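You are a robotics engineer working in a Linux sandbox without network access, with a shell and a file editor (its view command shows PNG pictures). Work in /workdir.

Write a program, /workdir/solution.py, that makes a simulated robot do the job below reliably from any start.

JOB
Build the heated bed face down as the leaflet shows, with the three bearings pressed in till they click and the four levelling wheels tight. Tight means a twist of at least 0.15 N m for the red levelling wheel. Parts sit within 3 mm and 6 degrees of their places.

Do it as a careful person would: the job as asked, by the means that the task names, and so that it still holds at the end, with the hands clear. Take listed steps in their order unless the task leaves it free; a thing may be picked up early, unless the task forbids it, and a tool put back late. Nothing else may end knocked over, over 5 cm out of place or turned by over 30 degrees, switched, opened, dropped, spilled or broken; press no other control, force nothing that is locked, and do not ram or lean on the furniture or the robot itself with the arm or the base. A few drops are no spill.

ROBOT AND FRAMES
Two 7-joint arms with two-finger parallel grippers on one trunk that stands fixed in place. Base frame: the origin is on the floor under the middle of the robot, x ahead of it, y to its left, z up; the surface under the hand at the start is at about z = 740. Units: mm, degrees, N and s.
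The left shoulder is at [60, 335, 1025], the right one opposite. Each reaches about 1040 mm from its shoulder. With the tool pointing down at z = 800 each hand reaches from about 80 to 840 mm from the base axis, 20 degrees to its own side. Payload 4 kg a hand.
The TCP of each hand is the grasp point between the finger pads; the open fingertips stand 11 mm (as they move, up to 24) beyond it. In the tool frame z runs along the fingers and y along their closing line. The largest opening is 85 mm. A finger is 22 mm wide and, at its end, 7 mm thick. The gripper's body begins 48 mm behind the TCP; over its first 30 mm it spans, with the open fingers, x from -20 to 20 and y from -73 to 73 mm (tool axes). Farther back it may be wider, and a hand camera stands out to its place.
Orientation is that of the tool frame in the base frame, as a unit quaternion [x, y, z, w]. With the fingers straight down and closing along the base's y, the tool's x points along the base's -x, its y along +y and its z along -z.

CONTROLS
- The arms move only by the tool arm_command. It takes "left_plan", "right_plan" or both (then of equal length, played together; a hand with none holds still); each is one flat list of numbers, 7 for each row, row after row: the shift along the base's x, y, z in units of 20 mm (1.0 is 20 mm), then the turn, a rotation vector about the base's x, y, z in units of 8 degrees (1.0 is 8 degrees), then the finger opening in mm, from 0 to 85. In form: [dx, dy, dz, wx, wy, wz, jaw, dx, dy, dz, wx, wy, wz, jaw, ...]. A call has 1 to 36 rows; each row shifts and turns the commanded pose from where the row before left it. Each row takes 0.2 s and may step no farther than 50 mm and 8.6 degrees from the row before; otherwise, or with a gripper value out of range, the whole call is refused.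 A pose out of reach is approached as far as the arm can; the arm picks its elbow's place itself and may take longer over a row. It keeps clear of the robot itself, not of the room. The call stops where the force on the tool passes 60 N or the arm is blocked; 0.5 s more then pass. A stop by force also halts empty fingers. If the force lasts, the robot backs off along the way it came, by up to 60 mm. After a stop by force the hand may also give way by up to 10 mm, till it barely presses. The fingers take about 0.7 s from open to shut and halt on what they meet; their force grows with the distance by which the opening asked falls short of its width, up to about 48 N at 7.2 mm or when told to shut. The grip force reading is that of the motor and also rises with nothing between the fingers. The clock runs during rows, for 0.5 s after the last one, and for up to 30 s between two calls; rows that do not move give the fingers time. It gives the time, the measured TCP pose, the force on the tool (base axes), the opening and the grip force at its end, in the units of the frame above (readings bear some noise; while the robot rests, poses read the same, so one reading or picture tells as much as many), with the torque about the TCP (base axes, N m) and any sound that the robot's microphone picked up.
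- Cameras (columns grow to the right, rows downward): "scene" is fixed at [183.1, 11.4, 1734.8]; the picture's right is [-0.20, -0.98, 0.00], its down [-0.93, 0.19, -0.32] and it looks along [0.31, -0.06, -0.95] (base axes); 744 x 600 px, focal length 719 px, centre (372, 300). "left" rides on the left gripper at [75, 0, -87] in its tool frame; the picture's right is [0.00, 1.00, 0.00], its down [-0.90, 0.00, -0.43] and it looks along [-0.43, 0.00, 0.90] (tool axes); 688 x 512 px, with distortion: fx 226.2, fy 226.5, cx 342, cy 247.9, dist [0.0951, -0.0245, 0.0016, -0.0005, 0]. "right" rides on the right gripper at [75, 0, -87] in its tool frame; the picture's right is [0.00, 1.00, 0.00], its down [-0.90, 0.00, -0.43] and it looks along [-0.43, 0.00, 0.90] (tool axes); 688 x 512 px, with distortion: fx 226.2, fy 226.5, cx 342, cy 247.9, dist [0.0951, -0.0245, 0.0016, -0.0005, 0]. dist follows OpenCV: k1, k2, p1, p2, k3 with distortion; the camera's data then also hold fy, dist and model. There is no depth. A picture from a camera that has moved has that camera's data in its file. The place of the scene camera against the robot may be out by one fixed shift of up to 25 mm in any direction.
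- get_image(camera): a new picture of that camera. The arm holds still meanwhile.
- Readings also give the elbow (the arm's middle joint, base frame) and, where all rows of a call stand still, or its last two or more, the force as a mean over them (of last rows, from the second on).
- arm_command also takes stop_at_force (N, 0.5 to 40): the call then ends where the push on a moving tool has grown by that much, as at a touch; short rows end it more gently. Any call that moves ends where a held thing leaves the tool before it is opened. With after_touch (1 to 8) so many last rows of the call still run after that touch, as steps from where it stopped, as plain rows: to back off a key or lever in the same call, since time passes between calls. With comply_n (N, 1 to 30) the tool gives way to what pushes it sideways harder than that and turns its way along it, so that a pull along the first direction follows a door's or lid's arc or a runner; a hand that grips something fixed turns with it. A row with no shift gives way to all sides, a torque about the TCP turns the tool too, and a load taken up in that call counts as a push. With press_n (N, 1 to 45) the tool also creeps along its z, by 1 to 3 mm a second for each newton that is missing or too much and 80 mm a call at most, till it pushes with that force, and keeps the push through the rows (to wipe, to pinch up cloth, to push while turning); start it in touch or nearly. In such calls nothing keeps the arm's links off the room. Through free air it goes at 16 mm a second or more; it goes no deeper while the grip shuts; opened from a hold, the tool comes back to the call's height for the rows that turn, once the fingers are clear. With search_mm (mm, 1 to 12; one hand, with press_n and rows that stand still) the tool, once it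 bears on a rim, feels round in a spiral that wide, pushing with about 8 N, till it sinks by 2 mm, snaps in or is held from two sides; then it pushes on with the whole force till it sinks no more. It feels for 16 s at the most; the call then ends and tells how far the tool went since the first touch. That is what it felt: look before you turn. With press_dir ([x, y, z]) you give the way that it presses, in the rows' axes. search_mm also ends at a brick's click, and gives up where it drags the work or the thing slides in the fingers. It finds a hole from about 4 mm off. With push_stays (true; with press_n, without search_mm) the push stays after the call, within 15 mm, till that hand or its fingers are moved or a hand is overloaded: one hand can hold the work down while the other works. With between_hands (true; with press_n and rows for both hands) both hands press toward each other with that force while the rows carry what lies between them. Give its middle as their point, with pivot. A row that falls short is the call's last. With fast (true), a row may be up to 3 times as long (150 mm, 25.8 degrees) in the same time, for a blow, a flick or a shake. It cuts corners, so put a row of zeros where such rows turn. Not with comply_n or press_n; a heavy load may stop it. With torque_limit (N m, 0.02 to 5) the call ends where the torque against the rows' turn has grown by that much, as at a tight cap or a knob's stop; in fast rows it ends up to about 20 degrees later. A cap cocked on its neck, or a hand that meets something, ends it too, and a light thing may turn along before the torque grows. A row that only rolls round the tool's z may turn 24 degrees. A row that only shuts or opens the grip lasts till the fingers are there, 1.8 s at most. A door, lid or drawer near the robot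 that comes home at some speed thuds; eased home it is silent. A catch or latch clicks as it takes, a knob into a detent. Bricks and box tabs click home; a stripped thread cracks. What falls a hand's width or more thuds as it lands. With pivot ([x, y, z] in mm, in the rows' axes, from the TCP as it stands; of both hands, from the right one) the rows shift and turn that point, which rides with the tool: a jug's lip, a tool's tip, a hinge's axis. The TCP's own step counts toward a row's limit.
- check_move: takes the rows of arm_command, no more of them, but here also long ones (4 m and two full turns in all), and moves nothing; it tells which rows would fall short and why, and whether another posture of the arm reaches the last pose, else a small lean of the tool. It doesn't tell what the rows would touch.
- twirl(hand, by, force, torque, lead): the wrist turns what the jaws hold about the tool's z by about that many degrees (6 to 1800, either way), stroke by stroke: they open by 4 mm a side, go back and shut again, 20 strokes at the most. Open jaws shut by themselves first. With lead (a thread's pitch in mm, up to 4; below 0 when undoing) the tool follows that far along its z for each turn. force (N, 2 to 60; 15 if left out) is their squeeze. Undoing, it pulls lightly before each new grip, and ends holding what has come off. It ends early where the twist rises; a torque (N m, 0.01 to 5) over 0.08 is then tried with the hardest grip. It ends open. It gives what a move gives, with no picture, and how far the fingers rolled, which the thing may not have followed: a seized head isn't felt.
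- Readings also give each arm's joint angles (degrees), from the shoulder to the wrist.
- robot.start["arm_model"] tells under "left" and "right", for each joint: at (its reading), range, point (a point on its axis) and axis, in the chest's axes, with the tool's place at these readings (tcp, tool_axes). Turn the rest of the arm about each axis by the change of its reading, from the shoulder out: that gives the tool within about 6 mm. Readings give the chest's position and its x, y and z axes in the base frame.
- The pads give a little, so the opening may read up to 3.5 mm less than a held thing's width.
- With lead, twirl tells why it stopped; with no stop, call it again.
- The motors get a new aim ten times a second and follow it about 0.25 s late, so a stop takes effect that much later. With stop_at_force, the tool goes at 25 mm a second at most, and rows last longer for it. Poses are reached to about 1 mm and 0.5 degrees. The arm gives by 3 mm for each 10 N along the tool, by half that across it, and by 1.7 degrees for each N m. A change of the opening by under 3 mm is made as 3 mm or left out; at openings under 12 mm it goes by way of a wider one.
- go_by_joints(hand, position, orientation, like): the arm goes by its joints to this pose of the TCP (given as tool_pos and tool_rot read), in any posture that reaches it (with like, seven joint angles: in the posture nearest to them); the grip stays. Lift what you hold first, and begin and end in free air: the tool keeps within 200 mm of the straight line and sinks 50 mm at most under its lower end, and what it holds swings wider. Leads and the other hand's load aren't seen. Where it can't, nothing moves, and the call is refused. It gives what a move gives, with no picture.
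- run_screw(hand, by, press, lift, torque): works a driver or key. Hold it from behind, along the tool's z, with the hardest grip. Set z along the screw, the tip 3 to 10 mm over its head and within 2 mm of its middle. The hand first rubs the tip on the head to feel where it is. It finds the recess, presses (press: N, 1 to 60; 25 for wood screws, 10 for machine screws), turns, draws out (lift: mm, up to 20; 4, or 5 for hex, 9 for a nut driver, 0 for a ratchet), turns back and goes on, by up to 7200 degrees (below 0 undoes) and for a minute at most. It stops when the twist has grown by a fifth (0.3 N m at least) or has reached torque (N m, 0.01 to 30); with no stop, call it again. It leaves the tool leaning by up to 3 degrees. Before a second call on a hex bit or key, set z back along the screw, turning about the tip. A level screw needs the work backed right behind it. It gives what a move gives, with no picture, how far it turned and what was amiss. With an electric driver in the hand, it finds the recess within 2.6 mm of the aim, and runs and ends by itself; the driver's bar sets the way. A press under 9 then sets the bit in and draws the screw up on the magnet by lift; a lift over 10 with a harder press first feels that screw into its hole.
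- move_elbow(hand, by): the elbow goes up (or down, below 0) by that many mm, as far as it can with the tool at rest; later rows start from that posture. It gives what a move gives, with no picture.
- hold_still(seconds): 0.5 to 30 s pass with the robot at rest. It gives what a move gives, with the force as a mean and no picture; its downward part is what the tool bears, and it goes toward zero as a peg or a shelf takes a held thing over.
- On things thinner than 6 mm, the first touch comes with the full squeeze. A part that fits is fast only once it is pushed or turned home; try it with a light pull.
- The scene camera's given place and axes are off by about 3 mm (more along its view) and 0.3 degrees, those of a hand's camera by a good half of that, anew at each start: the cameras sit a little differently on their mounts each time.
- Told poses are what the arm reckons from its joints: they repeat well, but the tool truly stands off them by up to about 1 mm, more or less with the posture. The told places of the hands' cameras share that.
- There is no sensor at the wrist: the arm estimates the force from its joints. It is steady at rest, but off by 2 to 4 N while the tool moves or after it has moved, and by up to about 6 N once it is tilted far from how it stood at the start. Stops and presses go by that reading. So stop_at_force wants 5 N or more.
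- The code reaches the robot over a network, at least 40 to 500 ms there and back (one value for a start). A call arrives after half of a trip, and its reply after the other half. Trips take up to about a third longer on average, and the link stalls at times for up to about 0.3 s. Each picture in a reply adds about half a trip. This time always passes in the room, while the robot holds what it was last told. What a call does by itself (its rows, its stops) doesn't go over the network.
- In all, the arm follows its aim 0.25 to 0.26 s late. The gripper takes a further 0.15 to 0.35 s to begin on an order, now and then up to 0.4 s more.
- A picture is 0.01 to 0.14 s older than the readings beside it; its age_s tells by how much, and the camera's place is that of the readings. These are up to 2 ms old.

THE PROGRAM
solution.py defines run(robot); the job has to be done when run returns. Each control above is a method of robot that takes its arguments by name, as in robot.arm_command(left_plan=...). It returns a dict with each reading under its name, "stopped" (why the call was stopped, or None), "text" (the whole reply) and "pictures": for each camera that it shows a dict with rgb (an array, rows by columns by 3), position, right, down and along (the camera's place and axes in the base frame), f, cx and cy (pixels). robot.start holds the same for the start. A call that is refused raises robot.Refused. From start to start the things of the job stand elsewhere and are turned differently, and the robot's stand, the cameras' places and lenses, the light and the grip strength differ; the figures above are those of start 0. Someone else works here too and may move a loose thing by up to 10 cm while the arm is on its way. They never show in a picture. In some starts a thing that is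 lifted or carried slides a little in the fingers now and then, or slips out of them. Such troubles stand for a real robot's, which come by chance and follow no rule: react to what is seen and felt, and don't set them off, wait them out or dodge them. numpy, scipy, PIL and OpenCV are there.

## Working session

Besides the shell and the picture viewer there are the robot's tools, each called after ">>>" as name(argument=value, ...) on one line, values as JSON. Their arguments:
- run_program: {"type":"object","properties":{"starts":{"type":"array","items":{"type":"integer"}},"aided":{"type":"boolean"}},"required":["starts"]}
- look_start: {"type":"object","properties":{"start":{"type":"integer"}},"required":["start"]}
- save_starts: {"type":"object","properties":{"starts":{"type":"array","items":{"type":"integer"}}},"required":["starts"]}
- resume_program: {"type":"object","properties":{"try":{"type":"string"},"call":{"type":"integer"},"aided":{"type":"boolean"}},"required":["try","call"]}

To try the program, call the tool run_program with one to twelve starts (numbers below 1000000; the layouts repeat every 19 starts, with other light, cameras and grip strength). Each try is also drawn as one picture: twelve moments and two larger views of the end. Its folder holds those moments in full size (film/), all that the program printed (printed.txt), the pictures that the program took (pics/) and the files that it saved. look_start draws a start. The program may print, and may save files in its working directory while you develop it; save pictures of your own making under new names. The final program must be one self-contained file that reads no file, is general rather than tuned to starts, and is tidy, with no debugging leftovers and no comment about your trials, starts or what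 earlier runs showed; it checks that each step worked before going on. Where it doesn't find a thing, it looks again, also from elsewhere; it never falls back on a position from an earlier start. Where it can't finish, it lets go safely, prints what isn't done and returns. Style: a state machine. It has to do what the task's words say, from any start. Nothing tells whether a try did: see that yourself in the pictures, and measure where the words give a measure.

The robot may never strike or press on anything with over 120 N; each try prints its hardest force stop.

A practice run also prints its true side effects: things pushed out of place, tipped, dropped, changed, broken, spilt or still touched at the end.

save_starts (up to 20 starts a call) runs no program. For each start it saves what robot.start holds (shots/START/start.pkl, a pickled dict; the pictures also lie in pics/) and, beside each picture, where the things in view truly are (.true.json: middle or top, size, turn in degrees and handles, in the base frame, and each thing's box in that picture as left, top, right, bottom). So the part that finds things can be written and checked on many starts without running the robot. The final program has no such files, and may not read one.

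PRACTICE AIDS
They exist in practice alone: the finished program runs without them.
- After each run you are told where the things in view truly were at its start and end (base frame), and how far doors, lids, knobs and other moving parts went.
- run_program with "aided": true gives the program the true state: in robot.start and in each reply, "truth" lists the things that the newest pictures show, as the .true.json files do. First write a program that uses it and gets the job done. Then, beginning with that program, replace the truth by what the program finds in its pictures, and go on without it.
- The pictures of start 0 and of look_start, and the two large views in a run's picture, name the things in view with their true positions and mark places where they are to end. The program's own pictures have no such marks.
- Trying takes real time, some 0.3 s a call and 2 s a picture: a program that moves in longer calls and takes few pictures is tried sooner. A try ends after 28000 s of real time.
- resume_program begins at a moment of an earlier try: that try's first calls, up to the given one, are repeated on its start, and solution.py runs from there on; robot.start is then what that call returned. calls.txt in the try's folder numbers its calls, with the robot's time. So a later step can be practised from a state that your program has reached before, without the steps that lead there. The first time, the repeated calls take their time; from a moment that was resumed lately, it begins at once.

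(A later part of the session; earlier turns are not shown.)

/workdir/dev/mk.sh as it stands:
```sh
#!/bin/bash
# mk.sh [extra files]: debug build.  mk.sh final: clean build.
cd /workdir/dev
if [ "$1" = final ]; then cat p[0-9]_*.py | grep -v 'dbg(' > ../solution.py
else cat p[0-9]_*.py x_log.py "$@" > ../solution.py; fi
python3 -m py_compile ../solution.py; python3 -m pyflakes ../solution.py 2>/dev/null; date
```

```bash
cd /workdir/dev; cat p6_plan.py p8_job.py x_log.py
```

```text
# ---------------------------------------------------------------- choosing grasps and places

class Grasp:
    """A way to take a part: the tool's yaw against the part's, a lean about the fingers' closing line, a slide
    along the part, and a skew that the closing fingers take out by turning the part."""

    def __init__(self, shape, yaw, lean=0.0, along=0.0, skew=0.0):
        self.shape, self.yaw, self.lean, self.along, self.skew = shape, yaw, lean, along, skew
        self.opening = 85.0 if skew else shape.grip.opening
        self.awkwardness = abs(lean) / 8 + abs(along) / 15 + abs(skew) / 6

    def stance(self, arm, pose):
        yaw = (pose.yaw if self.shape.period else 0.0) + self.yaw + self.skew
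        lean = turn(self.lean * heading(yaw + 90))
        tip = pose(self.shape.grip.tip + [0, self.along, 0])
        tip[2] = max(tip[2], pose.p[2] + 2 + 11 * abs(np.sin(np.radians(self.lean))))
        return arm.stance_for(Pose(tip + lean @ UP * finger_reach(self.shape.grip.width), lean @ spin(yaw) @ TOOL_DOWN))


def all_grasps(shape, leaning):
    leans = (0, 10, -10, 17, -17, 24, -24, 30, -30, 36, -36) if leaning else (0,)
    slides = (0, 15, -15, 30, -30) if leaning and shape is PAD else (0,)
    skews = (0, 15, -15, 28, -28, 40, -40) if leaning and shape is PAD else (0,)
    return [Grasp(shape, *way) for way in itertools.product(shape.grip.turns, leans, slides, skews)]


def stance_cost(bench, relief, arm, stance, opening):
    """How ill a stance suits: near other things, off the mat, or at the end of the arm's reach."""
    if not arm.can_take(stance):
        return np.inf
    points = stance.pose(gripper_points(round(opening)))
    clearance = relief.clearance(points)
    return (6 * ramp(clearance, 4, 0) + ramp(clearance, 14, 0) + bench.off_mat[cell_index(points)].max() / 50
            + 1.5 * ramp(arm.spare_reach(stance.p, stance.lean), 35, 5))


def ranked_grasps(bench, arm, thing, leaning=False):
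    """The grasps by which this arm can take the thing, with their costs, the best first."""
    relief = bench.relief(without=thing)
    ranked = []
    for grasp in all_grasps(thing.shape, leaning):
        stance = grasp.stance(arm, thing.pose)
        cost = stance_cost(bench, relief, arm, stance, grasp.opening) + grasp.awkwardness
        behind = thing.shape is BRACKET and grasp.yaw < 0
        ranked.append((cost + abs(stance.yaw - arm.aim.yaw) / 600 + 1.5 * behind, grasp))
    return sorted((entry for entry in ranked if entry[0] < np.inf), key=lambda entry: entry[0])


def landing(arm, held, target, angle):
    """The stance that brings a held part to the target, turned by the angle about its own upright axis."""
    return arm.stance_for(target * Pose([0, 0, 0], spin(angle)) * held.inverse())


def best_landing(bench, relief, arm, shape, held, seat):
    """The cost and angle of the best landing on a seat; the camera should see as much of the plate as it can."""
    options = []
    for angle in shape.turns():
        stance = landing(arm, held, bench.plate.pose * seat.place, angle)
        cost = stance_cost(bench, relief, arm, stance, shape.grip.width + 8)
        options.append((cost + apart(stance.pose(CAMERA_AT), bench.plate.pose.p) / 60, angle))
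    return min(options)


def best_delivery(bench, arms, seats):
    """The cheapest way to take a loose part straight to one of the seats: (arm, thing, grasp, seat), or None."""
    relief, options = bench.relief(), []
    for arm in arms:
        for thing in bench.loose():
            fitting = [seat for seat in seats if seat.shape is thing.shape]
            for cost, grasp in ranked_grasps(bench, arm, thing)[:2 if thing.shape.period else 1] if fitting else []:
                held = grasp.stance(arm, thing.pose).pose.inverse() * thing.pose
                for seat in fitting:
                    shared = all(other.spare_reach(bench.plate.pose(seat.place.p)) > 10 for other in arms)
                    total = cost + best_landing(bench, relief, arm, thing.shape, held, seat)[0] + arm.parked + 2 * shared
                    options.append((total, (arm, thing, grasp, seat)))
    cost, delivery = min(options, key=lambda option: option[0], default=(np.inf, None))
    return delivery if cost < np.inf else None


def free_spot(bench, arms, arm, keep_free):
    """The stance at which the arm can set its load down on free mat, in reach of a hand that can fit it."""
    thing = arm.load
    taken = footprints([body for other in bench.things + [bench.plate] if other is not thing for body in other.bodies()])
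    room = distance_from(taken | footprints(keep_free) | ~bench.mat)
    seats = [bench.plate.pose(seat.place.p) for seat in bench.open_seats(SEATS) if seat.shape is thing.shape]
    served = {other: sum(other.spare_reach(seat) > 10 for seat in seats) / max(len(seats), 1) for other in arms}
    options = []
    for offset in itertools.product(np.arange(-200, 201, 10.0), np.arange(-300, 301, 10.0), [0.0]):
        spot = HUB + offset
        margin = room[cell_index(spot)] - thing.shape.radius
        if margin > 4 and arm.spare_reach(spot) > 25:
            use = max(served[other] for other in arms if other.spare_reach(spot) > 25)
            options.append((5 * ramp(margin, 30, 4) + 4 * (1 - use) + apart(spot, thing.pose.p) / 150, offset))
    for _, offset in sorted(options)[:40]:
        for angle in (0, 20, -20, 40, -40, 60, -60):
            stance = landing(arm, thing.place, Pose(HUB + offset, spin(thing.pose.yaw)), angle)
            if arm.can_take(stance) and abs(stance.yaw - arm.aim.yaw) < 90:
                return stance
    raise Setback("there is no free spot on the mat")


def in_the_way(bench, goal):
    """The loose things that the plate would meet on its way to the goal, or lie too close to there."""
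    sweep = np.vstack([plate_zone(pose, 7)[0] for pose in (bench.plate.pose, goal)])
    zones = [outline_of(zone) for zone in [sweep] + plate_zone(goal, 14)]
    outlines = {thing: outline_of(np.vstack(thing.bodies())) for thing in bench.loose() if thing.base is None}
    return [thing for thing, shape in outlines.items() if any(cv2.intersectConvexConvex(shape, zone)[0] > 1 for zone in zones)]


def holding_stance(arm, plate, out, swing, flip, lean):
    """Shut fingertips on the middle of the plate's edge that faces out, the hand leaning away from the plate."""
    away = plate.yaw + out + swing
    tilt = turn(lean * heading(away + 90))
    tip = plate((60.5 + abs(swing) / 10) * heading(out) + (PLATE_TOP + 7 * np.sin(np.radians(lean))) * UP)
    return arm.stance_for(Pose(tip + tilt @ UP * finger_reach(0), tilt @ spin(away + flip) @ TOOL_DOWN))


def best_holding(bench, relief, arms, plate, seat, current=None):
    """The cost and the way (hand and stance) of holding the plate while the other hand turns this seat's wheel."""
    wheel, options = plate(seat.place.p), []
    for (holder, worker), *way in itertools.product((arms, arms[::-1]), (0, 90, 180, 270), (0, 25, -25), (90, -90), (30, 22)):
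        out, swing, _, lean = way
        if worker.spare_reach(wheel) > 5 and heading(out) @ seat.place.p < 0:
            stance = holding_stance(holder, plate, *way)
            one = np.linspace(stance.pose([0, 0, -WRIST_BACK]), holder.shoulder, 30)[:, :2]
            gap = np.linalg.norm(one[:, None] - np.linspace(wheel, worker.shoulder, 30)[:, :2], axis=2).min()
            cost = (stance_cost(bench, relief, holder, stance, 0) + 8 * ramp(gap, 260, 120) + ramp(worker.spare_reach(wheel), 25, 5)
                    + 0.3 * (lean < 30) + abs(swing) / 60)
            options.append((cost - ((holder, *way) == current), (holder, *way)))
    return min(options, key=lambda option: option[0], default=(np.inf, None))


def workplace(bench, arms):
    """Where the plate is best worked on: all its seats in reach, and few parts to be moved or handed over."""
    plate, options = bench.plate.pose, []
    takers = {thing: [arm for arm in arms if arm.spare_reach(thing.pose.p) > 10]
              or [max(arms, key=lambda arm: arm.spare_reach(thing.pose.p))] for thing in bench.loose() if thing.shape is not TRAY}
    spots = [plate.p] + [HUB + offset for offset in itertools.product(np.arange(-70, 101, 10.0), np.arange(-120, 141, 10.0), [0.0])]
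    for spot in spots:
        goal = Pose(spot, plate.R)
        spare = {seat: {arm: arm.spare_reach(goal(seat.place(seat.shape.grip.tip))) for arm in arms} for seat in SEATS}
        if min(max(reach.values()) for reach in spare.values()) < 25:
            continue
        cost = apart(spot, plate.p) / 200 + 0.5 * (spot is not spots[0])
        for thing, hands in takers.items():
            strain = np.mean([ramp(max(spare[seat][arm] for arm in hands), 30, 12) for seat in SEATS if seat.shape is thing.shape])
            cost += strain * {BEARING: 4, CARRIAGE: 4}.get(thing.shape, 1)
        cost += sum({TRAY: 50, CARRIAGE: 4}.get(thing.shape, 1) for thing in in_the_way(bench, goal))
        options.append((cost, goal))
    relief, least, best = Relief([body for tray in bench.loose(TRAY) for body in tray.bodies()]), np.inf, plate
    for cost, goal in sorted(options, key=lambda option: option[0])[:60]:
        if cost < least:
            cost += max(best_holding(bench, relief, arms, goal, seat)[0] for seat in WHEEL_SEATS)
            least, best = (cost, goal) if cost < least else (least, best)
    return best


# ---------------------------------------------------------------- the job

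SURVEY = [[(500, 210, 985, 0), (670, 210, 985, 0)], [(440, 120, 950, 40), (600, 60, 930, 90), (690, 160, 920, 10)]]
MOST_SETBACKS = 8
CALIBRATION = [(25, 70, 45, 0), (95, 35, -45, 0), (165, 85, 0, 45), (235, 70, -45, 0), (305, 35, 45, 15)]


class Builder:
    """The state machine. Each state does one piece of work, checks it, and gives the state that comes next."""

    def __init__(self, robot):
        self.robot = robot
        self.bench = Bench()
        self.hands = Hands(robot, self.bench)
        self.arms = self.hands.arms
        self.tight = set()
        self.interrupted, self.setbacks = None, 0

    def run(self):
        state = self.start
        state = resumed(self, state)  # dbg(
        while state:
            checkpoint(self, state)  # dbg(
            try:
                state = state()
            except Moved as moved:
                dbg('MOVED', moved)
                self.setbacks += 0.3
                self.interrupted, state = state, self.empty_hands
            except (Setback, self.robot.Refused) as trouble:
                print("Setback:", trouble)
                dbg('SETBACK', trouble)
                self.setbacks += 1
                if state not in (self.recover, self.empty_hands):
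                    self.interrupted = state
                state = self.recover
            if self.setbacks > MOST_SETBACKS:
                break
        self.withdraw()

    def start(self):
        for arm in self.arms:
            self.hands.go(arm, self.hands.parking(arm))
            arm.parked = True
        return self.survey

    def look_round(self):
        views = []
        for tour in SURVEY:
            for arm in self.arms:
                for x, y, z, yaw in tour:
                    self.hands.travel(arm, Stance([x, y * arm.side, z], yaw * arm.side), jaw=85)
                    views.append(arm.look())
            missing = self.bench.take_stock(views)
            dbg('STOCK', missing, [(t.shape.name, t.pose.p[:2].round().tolist()) for t in self.bench.loose()])
            if not missing:
                return
        raise Setback("not found: " + ", ".join(missing))

    def survey(self):
        self.look_round()
        return self.make_room

    def make_room(self):
        """Draws the plate to where the hands can work on it, after clearing its way."""
        goal = workplace(self.bench, self.arms)
        blocking = [thing for thing in in_the_way(self.bench, goal) if thing.shape.grip]
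        dbg('ROOM', self.bench.plate.pose.p, goal.p, [t.shape.name for t in blocking])
        if blocking:
            sweep = np.vstack([plate_zone(pose, 8)[0] for pose in (self.bench.plate.pose, goal)])
            self.hands.set_aside(blocking[0], [sweep] + plate_zone(goal, 10))
        elif apart(goal.p, self.bench.plate.pose.p) > 8:
            self.hands.drag_plate(goal)
        else:
            return self.calibrate_cameras
        return self.make_room

    def calibrate_cameras(self):
        for arm in sorted(self.arms, key=lambda arm: arm.parked):
            centre, views = self.bench.plate.pose.p, []
            for roll, ahead, aside, higher in CALIBRATION:
                yaw = bearing_of(centre - arm.shoulder) + arm.side * roll
                p = at_height(centre + heading(yaw) * ahead + heading(yaw + 90) * aside, CRUISE + higher)
                p = p + unit(at_height(arm.shoulder - p, 0)) * max(0.0, 20 - arm.spare_reach(p))
                self.hands.travel(arm, inward(Stance(p, yaw), arm), jaw=85)
                views.append(arm.look())
                self.hands.see_plate(arm, views[-1])
            mount, pose, support = calibrate(views, self.bench.plate.pose)
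            dbg('MOUNT', arm.name, mount, pose.p, pose.yaw, support)
            if support < 0.7 or np.abs(mount[:3]).max() > 7:
                raise Setback("the pictures of the plate do not agree")
            arm.mount, self.bench.plate.place = mount, pose
        return self.lay_pads

    def fit_one(self, seats):
        """Fits one more part to these seats, or first brings it within reach; tells whether all are filled."""
        seats = self.bench.open_seats(seats)
        if not seats:
            return True
        delivery = best_delivery(self.bench, self.arms, seats)
        if delivery:
            arm, thing, grasp, seat = delivery
            self.hands.pick(arm, thing, grasp)
            self.hands.fit_part(arm, seat)
        else:
            thing = min(self.bench.loose(seats[0].shape), key=lambda thing: apart(thing.pose.p, HUB))
            self.hands.set_aside(thing, plate_zone(self.bench.plate.pose, 10))
        return False

    def lay_pads(self):
        return self.hang_bracket if self.fit_one(PAD_SEATS) else self.lay_pads

    def hang_bracket(self):
        return self.stack_spacers if self.fit_one([BRACKET_SEAT]) else self.hang_bracket

    def stack_spacers(self):
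        return self.lower_carriage if self.fit_one(SPACER_SEATS) else self.stack_spacers

    def lower_carriage(self):
        return self.press_bearings if self.fit_one([CARRIAGE_SEAT]) else self.lower_carriage

    def press_bearings(self):
        return self.start_wheels if self.fit_one(BEARING_SEATS) else self.press_bearings

    def start_wheels(self):
        return self.clamp_bracket if self.fit_one(WHEEL_SEATS) else self.start_wheels

    def pin_plate(self, seats):
        """Has one hand hold the plate; gives the other hand and the one of these seats that it is to work on."""
        relief = Relief([body for thing in self.bench.loose() for body in thing.bodies()])
        options = [(*best_holding(self.bench, relief, self.arms, self.bench.plate.pose, seat, self.hands.holding), seat) for seat in seats]
        cost, way, seat = min(options, key=lambda option: option[0])
        dbg('  holding cost', cost)
        if cost == np.inf:
            raise Setback("the hands cannot both reach the plate")
        if way != self.hands.holding:
            self.hands.hold_plate(*way)
        return self.hands.other(self.hands.holder), seat

    def clamp_bracket(self):
        """The bracket swings freely until its wheel is tight, so that wheel comes first, and a look at the bracket."""
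        arm, seat = self.pin_plate(WHEEL_SEATS[:1])
        if seat not in self.tight:
            self.hands.tighten_wheel(arm, seat)
            self.tight.add(seat)
        if abs(self.hands.bracket_skew(arm)) < 3.2:
            return self.tighten_wheels
        self.tight.remove(seat)
        self.hands.loosen_wheel(arm, seat)
        return self.square_bracket

    def square_bracket(self):
        tail = self.bench.fitted[BRACKET_SEAT].pose(BRACKET_TAIL)
        arm = max(self.arms, key=lambda arm: min(arm.spare_reach(tail), 30) - 20 * (arm is self.hands.holder))
        if arm is self.hands.holder:
            self.hands.let_plate_go()
        self.setbacks += 1
        for _ in range(3):
            if abs(self.hands.bracket_skew(arm)) < 2:
                break
            self.hands.swing_bracket(arm)
        return self.clamp_bracket

    def tighten_wheels(self):
        seats = [seat for seat in WHEEL_SEATS if seat not in self.tight]
        if not seats:
            return None
        arm, seat = self.pin_plate(seats)
        self.hands.tighten_wheel(arm, seat)
        self.tight.add(seat)
        return self.tighten_wheels

    def empty_hands(self):
        for arm in self.arms:
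            if arm.load:
                self.hands.put_down(arm, plate_zone(self.bench.plate.pose, 10))
        return self.interrupted

    def recover(self):
        self.hands.let_plate_go()
        self.empty_hands()
        self.look_round()
        return self.interrupted

    def withdraw(self):
        """Lets go of everything, takes the hands away and says what is not done."""
        steps = [self.hands.let_plate_go, self.empty_hands] + [functools.partial(self.hands.park, arm) for arm in self.arms]
        for step in steps:
            try:
                step()
            except (Moved, Setback, self.robot.Refused) as trouble:
                print("While withdrawing:", trouble)
        undone = [f"a {seat.shape.name} is not fitted" for seat in self.bench.open_seats(SEATS)]
        undone += ["a wheel is not tight" for seat in WHEEL_SEATS if seat not in self.tight]
        print("Not done: " + "; ".join(undone) if undone else "The heated bed is built.")


def run(robot):
    robot = Log(robot)  # dbg(
    Builder(robot).run()


import pickle as _pickle, copy as _copy, time as _time, traceback as _tb
_DBG = None
RESUME = None
def dbg(*a):
    global _DBG
    if _DBG is None: _DBG = open('dbg.txt', 'w')
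    with np.printoptions(precision=2, suppress=True, linewidth=200):
        print(*a, file=_DBG, flush=True)
class Log:
    def __init__(s, robot):
        s.r = robot; s.start = robot.start; s.Refused = robot.Refused; s.f = open('log.pkl', 'wb'); s.n = 0; s.t = 0; s.truth=robot.start.get('truth'); s.dump('start', {}, robot.start)
    def dump(s, n, kw, d):
        _pickle.dump((n, kw, {k: v for k, v in d.items() if k != 'pictures' or n in ('start', 'get_image')}), s.f); s.f.flush()
    def __getattr__(s, n):
        def f(**kw):
            d = getattr(s.r, n)(**kw); s.n += 1; s.dump(n, kw, d); s.t = d.get('time', s.t)
            if 'truth' in d: s.truth = d['truth']
            if n == 'get_image': dbg(f'  #{s.n} look', kw['camera'])
            elif n != 'check_move':
                std = ('time', 'chest', 'left_', 'right_', 'left joints', 'right joints')
                extra = [l for l in d['text'].split('\n') if not l.startswith(std)]
                opts = {k: v for k, v in kw.items() if 'plan' not in k and k != 'press_dir'}
                if extra or set(opts)-{'stop_at_force'}:
                    h = kw.get('hand') or ('left' if 'left_plan' in kw else 'right')
                    dbg(f'  #{s.n} t={s.t}', n, opts, h[0], d[h + '_tool_pos'], 'F', d[h + '_force'], 'T', d[h + '_ft_torque'], 'w', d[h + '_grip_width'], '|', ' / '.join(extra)[:260])
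            return d
        return f
_SHAPES = None
def _state_of(b):
    shapes = [PLATE, PAD, BRACKET, LONG_SPACER, SHORT_SPACER, CARRIAGE, WHEEL, BEARING, TRAY]
    T = [b.bench.plate] + b.bench.things if b.bench.plate else []
    ref = lambda x: None if x is None else (x.name if isinstance(x, Arm) else T.index(x))
    return dict(things=[(shapes.index(t.shape), t.place.p, t.place.R, ref(t.base)) for t in T], fitted={SEATS.index(k): ref(v) for k, v in b.bench.fitted.items()},
                mat=np.packbits(b.bench.mat), tight=[SEATS.index(k) for k in b.tight],
                arms=[dict(mount=a.mount, gains=a.gains, bias=a.bias, looks=a.looks, jaw=a.jaw, parked=a.parked, aim=(a.aim.p, a.aim.yaw, a.aim.lean)) for a in b.arms])
_STATES = {}
def checkpoint(b, state):
    dbg(f'== {state.__name__} call {b.robot.n} t={b.robot.t}')
    _STATES[b.robot.n] = (state.__name__, _state_of(b)); _pickle.dump(_STATES, open('states.pkl', 'wb'))
    _pickle.dump(dict(mount={a.name: a.mount for a in b.arms}, gains={a.name: a.gains if a.gains is not None else np.ones(3) for a in b.arms}), open('state.pkl', 'wb'))
def resumed(b, state):
    if not RESUME: return state
    name, S = _pickle.load(open(f'/workdir/runs/{RESUME[0]}/states.pkl', 'rb'))[RESUME[1]]
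    shapes = [PLATE, PAD, BRACKET, LONG_SPACER, SHORT_SPACER, CARRIAGE, WHEEL, BEARING, TRAY]
    T = [Thing(shapes[k], Pose(p, R)) for k, p, R, _ in S['things']]
    for t, (_, _, _, base) in zip(T, S['things']):
        t.base = None if base is None else (b.arms[base == 'right'] if isinstance(base, str) else T[base])
        if isinstance(t.base, Arm): t.base.load = t
    b.bench.plate, b.bench.things = T[0], T[1:]; b.bench.fitted = {SEATS[k]: T[v] for k, v in S['fitted'].items()}
    b.bench.mat = np.unpackbits(S['mat'])[:CHART_SHAPE[0] * CHART_SHAPE[1]].reshape(CHART_SHAPE) > 0; b.bench.chart_mat([]); b.tight = {SEATS[k] for k in S['tight']}
    for a, d in zip(b.arms, S['arms']):
        d = dict(d); aim = d.pop('aim'); a.__dict__.update(d); a.read(b.robot.start); a.aim = Stance(*aim)
    b.interrupted = getattr(b, RESUME[2]) if len(RESUME) > 2 else None
    return getattr(b, name)
def experiment(b):
    return None
```

```bash
cd /workdir/dev; cat p7_hands.py
```

```text
# ---------------------------------------------------------------- what the hands can do

SQUEEZE = 8.0
WHEEL_OPENING = 50.0
WHEEL_TWIST = 0.36
STROKE = 319.0
BRACKET_TAIL = np.array([0.0, 37.0, 9.0])
PROBES = [np.zeros(3)] * 2 + [radius * heading(angle) for radius, first, step in ((0.8, 0, 60), (1.6, 0, 45))
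                              for angle in sorted(np.arange(first, 360, step), key=lambda a: a % 180)]


class Moved(Exception):
    """A thing is not where it was planned for; the step has to be planned anew."""


def inward(stance, arm):
    """The nearest stance over the middle of the mat, where the hand can turn without meeting anything tall."""
    offset = at_height(stance.p - HUB, 0)
    p = stance.p - offset * max(0.0, 1 - HUB_RADIUS / max(np.linalg.norm(offset), 1.0))
    return Stance(p, np.clip(stance.yaw, *arm.yaw_range(p)), stance.lean)


class Hands:
    """The two arms and the moves that they make on the bench."""

    def __init__(self, robot, bench):
        self.robot, self.bench = robot, bench
        self.arms = [Arm(robot, "left"), Arm(robot, "right")]
        self.holder = self.holding = None

    def other(self, arm):
        return self.arms[arm is self.arms[0]]

    # ---- getting about

    def move(self, arm, *goals, **options):
        """Like Arm.move, but a load that has left the fingers is a setback."""
        arrived = arm.move(*goals, **options)
        if arm.load and arm.width < arm.jaw + 2.5:
            thing, arm.load = arm.load, None
            thing.rest_on(None, Pose(at_height(thing.pose.p, BENCH), spin(thing.pose.yaw)))
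            raise Setback(f"the {thing.shape.name} slipped out of the fingers")
        return arrived

    def go(self, arm, *goals, **options):
        if not self.move(arm, *goals, **options):
            raise Setback(f"the {arm.name} arm was stopped on its way")

    def rise(self, arm, jaw=None):
        self.go(arm, arm.aim.at(max(arm.aim.p[2], CRUISE)), step=20, jaw=jaw)

    def travel(self, arm, goal, jaw=None):
        """Lifts clear of everything, crosses by the middle of the mat and comes down to the goal."""
        if self.other(arm) is not self.holder:
            self.park(self.other(arm))
        arm.parked = False
        self.cross(arm, goal, jaw)

    def cross(self, arm, goal, jaw=None):
        if arm.aim.p[2] < CRUISE - 3:
            self.rise(arm)
        start, above = arm.aim, goal.at(max(goal.p[2], CRUISE))
        path = [above]
        if apart(start.p, goal.p) > 130 or abs(start.yaw - goal.yaw) > 25:
            path = [inward(start, arm), inward(above, arm), above]
        self.go(arm, *path, jaw=jaw)
        if goal.p[2] < above.p[2]:
            self.go(arm, goal, step=15)

    def parking(self, arm):
        return Stance([400.0, 420.0 * arm.side, 1060.0], 30.0 * arm.side)

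    def park(self, arm):
        if not arm.parked:
            self.cross(arm, self.parking(arm))
            arm.parked = True

    def steer(self, arm, goal):
        """Brings the tool over the goal as closely as the arm can."""
        self.go(arm, goal, step=10)
        for _ in range(3):
            miss = at_height(arm.measured.p - goal.p, 0)
            if np.linalg.norm(miss) < 0.35:
                break
            self.go(arm, arm.aim.shifted(-miss))

    def lookout(self, arm, stance):
        """Above the stance, with the camera as nearly over that place as the arm and the room allow."""
        for shift in (50, 25):
            above = stance.at(CRUISE).shifted(heading(stance.yaw) * shift)
            if not stance.lean.round().any() and arm.can_take(above) and self.bench.off_mat[cell_index(above.p)] < 10:
                return above
        return stance.at(CRUISE)

    # ---- looking

    def see_plate(self, arm, view):
        """The plate's pose as this hand sees it; if it is not found, the hand looks again from higher up."""
        for height in (0, 60, 130):
            if height:
                self.go(arm, inward(arm.aim.at(CRUISE + height), arm))
                view = arm.look()
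            hidden = view.hidden
            if self.holder and self.holder is not arm:
                hidden = hidden | view.cover([self.holder.pose(solid) for solid in gripper_solids(0.0)], 4)
            pose = self.bench.see_plate(view, hidden)
            if pose:
                return pose
        raise Setback("the plate is not to be seen")

    def find(self, arm, thing):
        """Looks at a loose thing from where the hand is, and from higher up if it is not there."""
        subject, before = thing.base or thing, thing.pose
        if subject is self.bench.plate:
            self.see_plate(arm, arm.look())
            return
        for height in (0, 110):
            if height:
                self.go(arm, inward(arm.aim.at(CRUISE + height), arm))
            view = arm.look()
            self.bench.observe(view)
            if subject.seen_in is view:
                dbg('  found', thing.shape.name, thing.pose.p, 'shift', thing.pose.p - before.p, 'yaw %.1f' % thing.pose.yaw)
                if height or apart(thing.pose.p, before.p) > 12 or abs(wrap(thing.pose.yaw - before.yaw)) > 10:
                    raise Moved(thing.shape.name)
                return
        raise Setback(f"the {thing.shape.name} is not where it was")

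    def see_load(self, arm, view, freedom):
        """The load's place in the tool's frame, as fitted to the picture."""
        sighting = fit(view, arm.load.shape, view.tool * arm.load.place, freedom, (3, 2, 1.5), frame=view.tool.R)
        return view.tool.inverse() * sighting.pose, sighting.support

    # ---- taking and leaving

    def pick(self, arm, thing, grasp, exactly=True):
        shape = thing.shape
        dbg('PICK', shape.name, arm.name, thing.pose.p, 'grasp', grasp.yaw, grasp.lean, grasp.along, grasp.skew)
        self.travel(arm, self.lookout(arm, grasp.stance(arm, thing.pose)), jaw=grasp.opening)
        self.find(arm, thing)
        stance = grasp.stance(arm, thing.pose)
        self.go(arm, stance.at(max(stance.p[2] + 30, BENCH + 68)), step=25)
        self.move(arm, stance, step=5, stop_at_force=10)
        if arm.measured.p[2] > stance.p[2] + 2.5:
            raise Setback(f"the fingers met something over the {shape.name}")
        width = arm.grip(shape.grip.width - SQUEEZE)
        if not shape.grip.width - 4.5 < width < (80 if grasp.skew else shape.grip.width + 2.5):
            arm.grip(grasp.opening)
            raise Setback(f"the fingers did not close on the {shape.name}")
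        arm.load = thing
        thing.rest_on(arm, thing.pose)
        if exactly and shape is not BEARING:
            self.see_grip(arm, arm.look())
        self.rise(arm)
        if shape is BEARING:
            thing.place, support = self.see_load(arm, arm.look(), (2, 0.01, 0.01, 0.01, 0.01, 0.01))
            dbg('  bearing held', thing.place.p, support)
            thing.place.p[1] = 0.0

    def see_grip(self, arm, view):
        """Closing fingers centre and straighten a part; along them it stays where it was seen from above."""
        thing = arm.load
        seen, support = self.see_load(arm, view, (1.5, 2, 0.01, 0.01, 0.01, 3 if thing.shape.period else 0.01))
        dbg('  grip w', arm.width, 'held', thing.place.p, seen.p, 'turn', turn_vector(seen.R @ thing.place.R.T), 'sup %.2f' % support)
        arm.as_gripped = seen
        if abs(seen.p[0] - thing.place.p[0]) > 2.0 or support < 0.4:
            arm.load = None
            thing.rest_on(None, thing.pose)
            arm.grip(thing.shape.grip.opening)
            raise Setback(f"the {thing.shape.name} does not sit well in the fingers")
        thing.place = Pose([thing.place.p[0], seen.p[1], thing.place.p[2]], seen.R)

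    def release(self, arm, base, pose, by=8.0):
        thing, arm.load = arm.load, None
        arm.grip(max(arm.width, thing.shape.grip.width) + by)
        thing.rest_on(base, pose)
        return thing

    def put_down(self, arm, keep_free):
        """Sets the load down on free mat."""
        stance = free_spot(self.bench, self.arms, arm, keep_free)
        dbg('PUT DOWN', arm.load.shape.name, stance.p, stance.yaw)
        self.travel(arm, stance.shifted(24 * UP))
        self.move(arm, stance.shifted(8 * UP), step=5, stop_at_force=8) and self.move(arm, stance.shifted(-UP), step=2, stop_at_force=6)
        dbg('  down', arm.measured.p - stance.p)
        pose = arm.load.pose
        self.release(arm, None, Pose(at_height(pose.p, BENCH), spin(pose.yaw)), by=12)
        self.rise(arm)

    def set_aside(self, thing, keep_free):
        """Carries a thing that is in the way, or out of upright reach, to a better spot."""
        options = [(cost + 0.5 * arm.parked, arm, grasp) for arm in self.arms
                   for cost, grasp in ranked_grasps(self.bench, arm, thing, leaning=True)[:1]]
        if not options:
            raise Setback(f"no hand reaches the {thing.shape.name}")
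        _, arm, grasp = min(options, key=lambda option: option[0])
        self.pick(arm, thing, grasp, exactly=False)
        self.put_down(arm, keep_free)

    def drag_plate(self, goal):
        """Pinches one of the plate's screws and slides the plate over the mat."""
        plate, options = self.bench.plate, []
        relief = Relief([body for thing in self.bench.loose() for body in thing.bodies()])
        for arm, screw, yaw in itertools.product(self.arms, SCREWS, range(0, 360, 30)):
            ends = [arm.stance_for(Pose(pose(screw) + (9 + finger_reach(5)) * UP, spin(yaw) @ TOOL_DOWN)) for pose in (plate.pose, goal)]
            cost = sum(stance_cost(self.bench, relief, arm, stance, 26) for stance in ends) + abs(ends[0].yaw - ends[1].yaw)
            ahead = np.dot(unit(plate.pose(screw) - plate.pose.p), unit(goal.p - plate.pose.p))
            options.append((cost - ahead + 0.5 * arm.parked + apart(ends[0].pose(CAMERA_AT), plate.pose.p) / 100, arm, screw, ends[0]))
        cost, arm, screw, stance = min(options, key=lambda option: option[0])
        if cost == np.inf:
            raise Setback("no hand reaches a screw of the plate")
        dbg('DRAG', arm.name, screw, stance.p, stance.yaw, 'to', goal.p)
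        self.travel(arm, stance.at(CRUISE), jaw=26)
        pose = self.see_plate(arm, arm.look())
        if apart(pose(screw), stance.p) > 12:
            raise Moved(PLATE.name)
        stance = Stance(at_height(pose(screw), stance.p[2]), stance.yaw)
        self.go(arm, stance.at(CRUISE))
        self.go(arm, stance, step=5, stop_at_force=10)
        arm.grip(0)
        self.move(arm, Stance(at_height(goal(screw), stance.p[2]), stance.yaw), step=5, stop_at_force=12)
        plate.place = plate.place.moved(at_height(arm.measured.p - stance.p, 0))
        arm.grip(22)
        self.rise(arm)
        self.see_plate(arm, arm.look())

    # ---- fitting parts

    def follow_load(self, arm, view):
        """Takes up any slide of the load since it was gripped."""
        thing = arm.load
        if thing.shape is BEARING:
            return
        believed, thing.place = thing.place, arm.as_gripped
        dbg('  load xy', *[(s.p - thing.place.p, turn_vector(s.R @ thing.place.R.T), round(u, 2)) for s, u in (self.see_load(arm, view, f) for f in ((2, 1, 0.01, 0.01, 0.01, 1), (2, 1, 2, 0.5, 3, 1)))])
        thing.place = believed
        if thing.shape is CARRIAGE:
            thing.place, _ = self.see_load(arm, view, (1, 1, 1, 1, 1, 1))

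    def bring_in(self, arm, seat):
        """Lowers the load onto its seat, feeling round for the way in; gives how far above the seat it stopped."""
        thing = arm.load
        cost, angle = best_landing(self.bench, self.bench.relief(), arm, thing.shape, thing.place, seat)
        if cost == np.inf:
            raise Moved(PLATE.name)
        goal = landing(arm, thing.place, self.bench.plate.pose * seat.place, angle)
        hover = max(seat.rise + 5, 14)
        self.travel(arm, goal.shifted(hover * UP))
        for probe in PROBES:
            view = arm.look()
            self.follow_load(arm, view)
            goal = landing(arm, thing.place, self.bench.see_seat(view, self.see_plate(arm, view), seat), angle)
            if np.linalg.norm(goal.p + hover * UP - arm.aim.p) > 6:
                if not arm.can_take(goal):
                    raise Moved(PLATE.name)
                self.travel(arm, goal.shifted(hover * UP))
                continue
            self.steer(arm, goal.shifted(spin(goal.yaw + 90 * (seat.shape is BEARING)) @ probe + (seat.rise + 1.5) * UP))
            miss = arm.measured.p - goal.p
            if self.move(arm, arm.aim.at(goal.p[2] + max(seat.rise - 4, 0)), step=1, stop_at_force=6) and seat.rise > 4:
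                self.move(arm, arm.aim.at(goal.p[2]), step=3, stop_at_force=8)
            left = arm.measured.p[2] - goal.p[2]
            dbg('  probe', probe[:2], 'miss', miss[:2], (arm.measured.p - goal.p)[:2], 'left %.2f of %.1f' % (left, seat.rise), 'F', arm.force)
            if left < max(seat.rise - 6, 1.7):
                return left
            self.go(arm, arm.aim.at(goal.p[2] + hover), step=10)
        raise Setback(f"the {thing.shape.name} does not find its seat")

    def press(self, arm, forces):
        """Pushes down harder and harder until something clicks. The arm yields outward, so the push leans inward."""
        top, clicks = arm.aim, arm.clicks
        way = unit(0.13 * unit(at_height(arm.shoulder - top.p, 0)) - UP)
        for force in forces:
            if arm.clicks == clicks:
                self.move(arm, arm.aim, rest=5, press_n=force, press_dir=way.tolist())
                dbg('  press', force, arm.measured.p - top.p, arm.force)

    def ease_off(self, arm):
        """After a push the arm's aim lies deep under the tool; one long lift takes that back."""
        arm.move(arm.aim.shifted(44 * UP))
        arm.aim = arm.measured

    def press_with_fingertips(self, arm, seat):
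        """Presses a bearing that lies in its holder; tells whether it clicked."""
        clicks, over = arm.clicks, self.bench.plate.pose * seat.place
        stances = [arm.stance_for(Pose(over.p + (BEARING.height + finger_reach(0)) * UP, spin(over.yaw + yaw) @ TOOL_DOWN))
                   for yaw in BEARING.grip.turns]
        stance = min(stances, key=lambda stance: abs(stance.yaw - arm.aim.yaw))
        self.travel(arm, stance.shifted(8 * UP), jaw=0)
        self.move(arm, stance.shifted(-2 * UP), step=2, stop_at_force=6)
        dbg('  tips touch', arm.measured.p - stance.p)
        self.press(arm, (36, 45))
        if arm.clicks == clicks:
            arm.move(arm.aim.shifted(-3 * UP), step=1, rest=3)
        self.ease_off(arm)
        self.rise(arm, jaw=40)
        return arm.clicks > clicks

    def inspect(self, arm):
        """A picture from over where the hand is, and the plate's pose in it."""
        self.rise(arm)
        self.go(arm, self.lookout(arm, arm.aim))
        view = arm.look()
        return view, self.see_plate(arm, view)

    def fit_part(self, arm, seat):
        """Puts the load on its seat, lets go and checks that it sits there."""
        dbg('FIT', seat.shape.name, seat.place.p, arm.name)
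        clicks = arm.clicks
        self.bring_in(arm, seat)
        if seat.shape is BEARING and arm.clicks == clicks:
            self.press(arm, (28,))
        self.bench.fitted[seat] = self.release(arm, self.bench.plate, self.bench.plate.pose * seat.place)
        if seat.shape is BEARING:
            self.ease_off(arm)
        view, plate = self.inspect(arm)
        if seat.shape is BEARING:
            done = arm.clicks > clicks or self.press_with_fingertips(arm, seat)
            dbg('  clicked', done)
        else:
            done = sits(view, seat.shape, plate * seat.place)
        if not done:
            del self.bench.fitted[seat]
            raise Setback(f"the {seat.shape.name} does not sit in its place")

    def bracket_skew(self, arm):
        """How far the bracket is turned about its screw, seen with the camera over its tail."""
        seat = self.bench.plate.pose * BRACKET_SEAT.place
        stance = arm.stance_for(Pose(at_height(seat.p, CRUISE), spin(seat.yaw - 90) @ TOOL_DOWN))
        low, high = arm.yaw_range(stance.p)
        self.travel(arm, Stance(stance.p, np.clip(stance.yaw, low + 8, high - 8)), jaw=70)
        view = arm.look()
        seat = self.see_plate(arm, view) * BRACKET_SEAT.place
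        bracket = self.bench.fitted[BRACKET_SEAT]
        hidden = self.bench.masked(view, [thing for thing in self.bench.fitted.values() if thing is not bracket])
        skew = max(range(-30, 121, 3), key=lambda yaw: colour_match(view, BRACKET, seat.moved(by=yaw * UP), hidden)[0])
        sighting = fit(view, BRACKET, seat.moved(by=skew * UP), (0.5, 0.5, 0.3, 0.01, 0.01, 5), hidden=hidden)
        dbg('  bracket', skew, wrap(sighting.pose.yaw - seat.yaw), (seat.inverse() * sighting.pose).p, sighting.support, sighting.count, sighting.spread[5], [t['yaw'] for t in self.robot.truth or [] if 'plate' in t['name'] or 'bracket' in t['name']])
        if sighting.support < 0.4:
            raise Setback("the cable bracket is not to be seen")
        bracket.place = BRACKET_SEAT.place.moved(by=wrap(sighting.pose.yaw - seat.yaw) * UP)
        return bracket.place.yaw

    def swing_bracket(self, arm):
        """Pinches the bracket's tail and swings it about its screw until it is square to the plate."""
        now, square = self.bench.fitted[BRACKET_SEAT].pose, self.bench.plate.pose * BRACKET_SEAT.place
        grips = [Pose(BRACKET_TAIL + finger_reach(20) * UP, spin(yaw) @ TOOL_DOWN) for yaw in BRACKET.grip.turns]
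        paths = [[arm.stance_for(square.moved(by=skew * UP) * grip) for skew in np.linspace(wrap(now.yaw - square.yaw), 0, 6)] for grip in grips]
        paths = [path for path in paths if all(map(arm.can_take, path)) and abs(path[0].yaw - path[-1].yaw) < 180]
        if not paths:
            raise Setback("no hand reaches the cable bracket")
        path = min(paths, key=lambda path: abs(path[0].yaw - arm.aim.yaw))
        self.travel(arm, path[0].shifted(36 * UP), jaw=32)
        self.go(arm, path[0], step=4, stop_at_force=8)
        arm.grip(15)
        self.move(arm, *path[1:], step=3, stop_at_force=10)
        arm.grip(30)
        self.rise(arm)

    # ---- tightening

    def hold_plate(self, arm, *way):
        """Pins the plate to the mat, so that it does not spin with a wheel."""
        self.let_plate_go()
        plate = self.bench.plate
        yaw = holding_stance(arm, plate.pose, *way).yaw
        self.travel(arm, self.lookout(arm, Stance(plate.pose.p, np.clip(yaw, *arm.yaw_range(plate.pose.p)))), jaw=60)
        self.see_plate(arm, arm.look())
        stance = holding_stance(arm, plate.pose, *way)
        if not arm.can_take(stance):
            raise Moved(PLATE.name)
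        dbg('HOLD', arm.name, way, stance.p, stance.yaw)
        self.travel(arm, stance.shifted(12 * UP), jaw=0)
        self.move(arm, stance.shifted(-6 * UP), step=1.5, stop_at_force=6)
        dbg('  touch', arm.measured.p - stance.p)
        if abs(arm.measured.p[2] - stance.p[2]) > 4.5:
            raise Setback("the holding hand did not find the plate")
        self.holder, self.holding = arm, (arm, *way)
        self.move(arm, arm.aim, rest=4, press_n=11, press_dir=[0, 0, -1], push_stays=True)

    def let_plate_go(self):
        if self.holder:
            arm = self.holder
            self.park(self.other(arm))
            self.holder = self.holding = None
            self.ease_off(arm)

    def grip_wheel(self, arm, jaw):
        if arm.grip(jaw) < WHEEL.grip.width - 3.5:
            arm.grip(WHEEL_OPENING)
            raise Setback("the fingers did not close on the wheel")

    def pull_tight(self, arm):
        """Turns the wheel on in small steps; gives the twist that falls away when the fingers let it go."""
        arm.roll(-8)
        idle = arm.twist
        self.grip_wheel(arm, WHEEL.grip.width - SQUEEZE)
        for _ in range(8):
            arm.roll(-5)
            dbg('    twist', round(arm.twist - idle, 2))
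            if arm.twist - idle > WHEEL_TWIST:
                break
        loaded = arm.twist
        arm.grip(WHEEL_OPENING)
        dbg('  pulled', round(loaded - idle, 2), round(loaded - arm.twist, 2))
        return min(loaded - idle, loaded - arm.twist)

    def reach_round_wheel(self, arm, seat):
        """Brings the open fingers round a wheel, with the wrist wound back for a full stroke."""
        wheel = self.bench.fitted[seat]
        yaw = arm.yaw_range(wheel.pose.p)[1] - 8
        self.travel(arm, self.lookout(arm, Stance(wheel.pose.p, yaw)), jaw=WHEEL_OPENING)
        view = arm.look()
        sighting = judged(view, WHEEL, wheel.pose, view.hidden)
        dbg('TURN', seat.place.p, arm.name, sighting.pose.p - wheel.pose.p, sighting.merit)
        if sighting.merit < 0.5 or apart(sighting.pose.p, wheel.pose.p) > 8:
            raise Setback("the wheel is not where it was")
        top = Stance(at_height(sighting.pose.p, BENCH + 33 + finger_reach(WHEEL.grip.width)), yaw)
        self.go(arm, top.at(CRUISE))
        self.steer(arm, top.shifted(14 * UP))
        self.go(arm, top, step=3, stop_at_force=8)
        return top

    def tighten_wheel(self, arm, seat):
        """Runs a wheel down its screw in long strokes of the wrist and pulls it tight."""
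        top = self.reach_round_wheel(arm, seat)
        for _ in range(9):
            self.grip_wheel(arm, WHEEL.grip.width - 5)
            free = arm.roll(-STROKE, lead=1.5, torque_limit=0.3)
            dbg('  stroke', round(top.yaw - arm.measured.yaw), arm.force, arm.twist)
            arm.grip(WHEEL_OPENING)
            arm.roll(top.yaw - arm.aim.yaw)
            self.steer(arm, top)
            if not free and self.pull_tight(arm) > 0.78 * WHEEL_TWIST:
                self.bench.fitted[seat].place = Pose(at_height(seat.place.p, WHEEL_SEATED))
                return
        raise Setback("the wheel does not come tight")

    def loosen_wheel(self, arm, seat):
        self.reach_round_wheel(arm, seat)
        arm.roll(-150)
        self.grip_wheel(arm, WHEEL.grip.width - SQUEEZE)
        arm.roll(150)
        arm.grip(WHEEL_OPENING)
        self.rise(arm)
```

```bash
cd /workdir/dev; bash mk.sh; nproc; free -g; df -h /workdir | tail -1; du -sh /workdir/runs
```

```text
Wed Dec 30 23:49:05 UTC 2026
2
               total        used        free      shared  buff/cache   available
Mem:               3           0           3           0           0           3
Swap:              0           0           0
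/dev/vda        252G  3.6G   78G   5% /
2.0G	/workdir/runs
```

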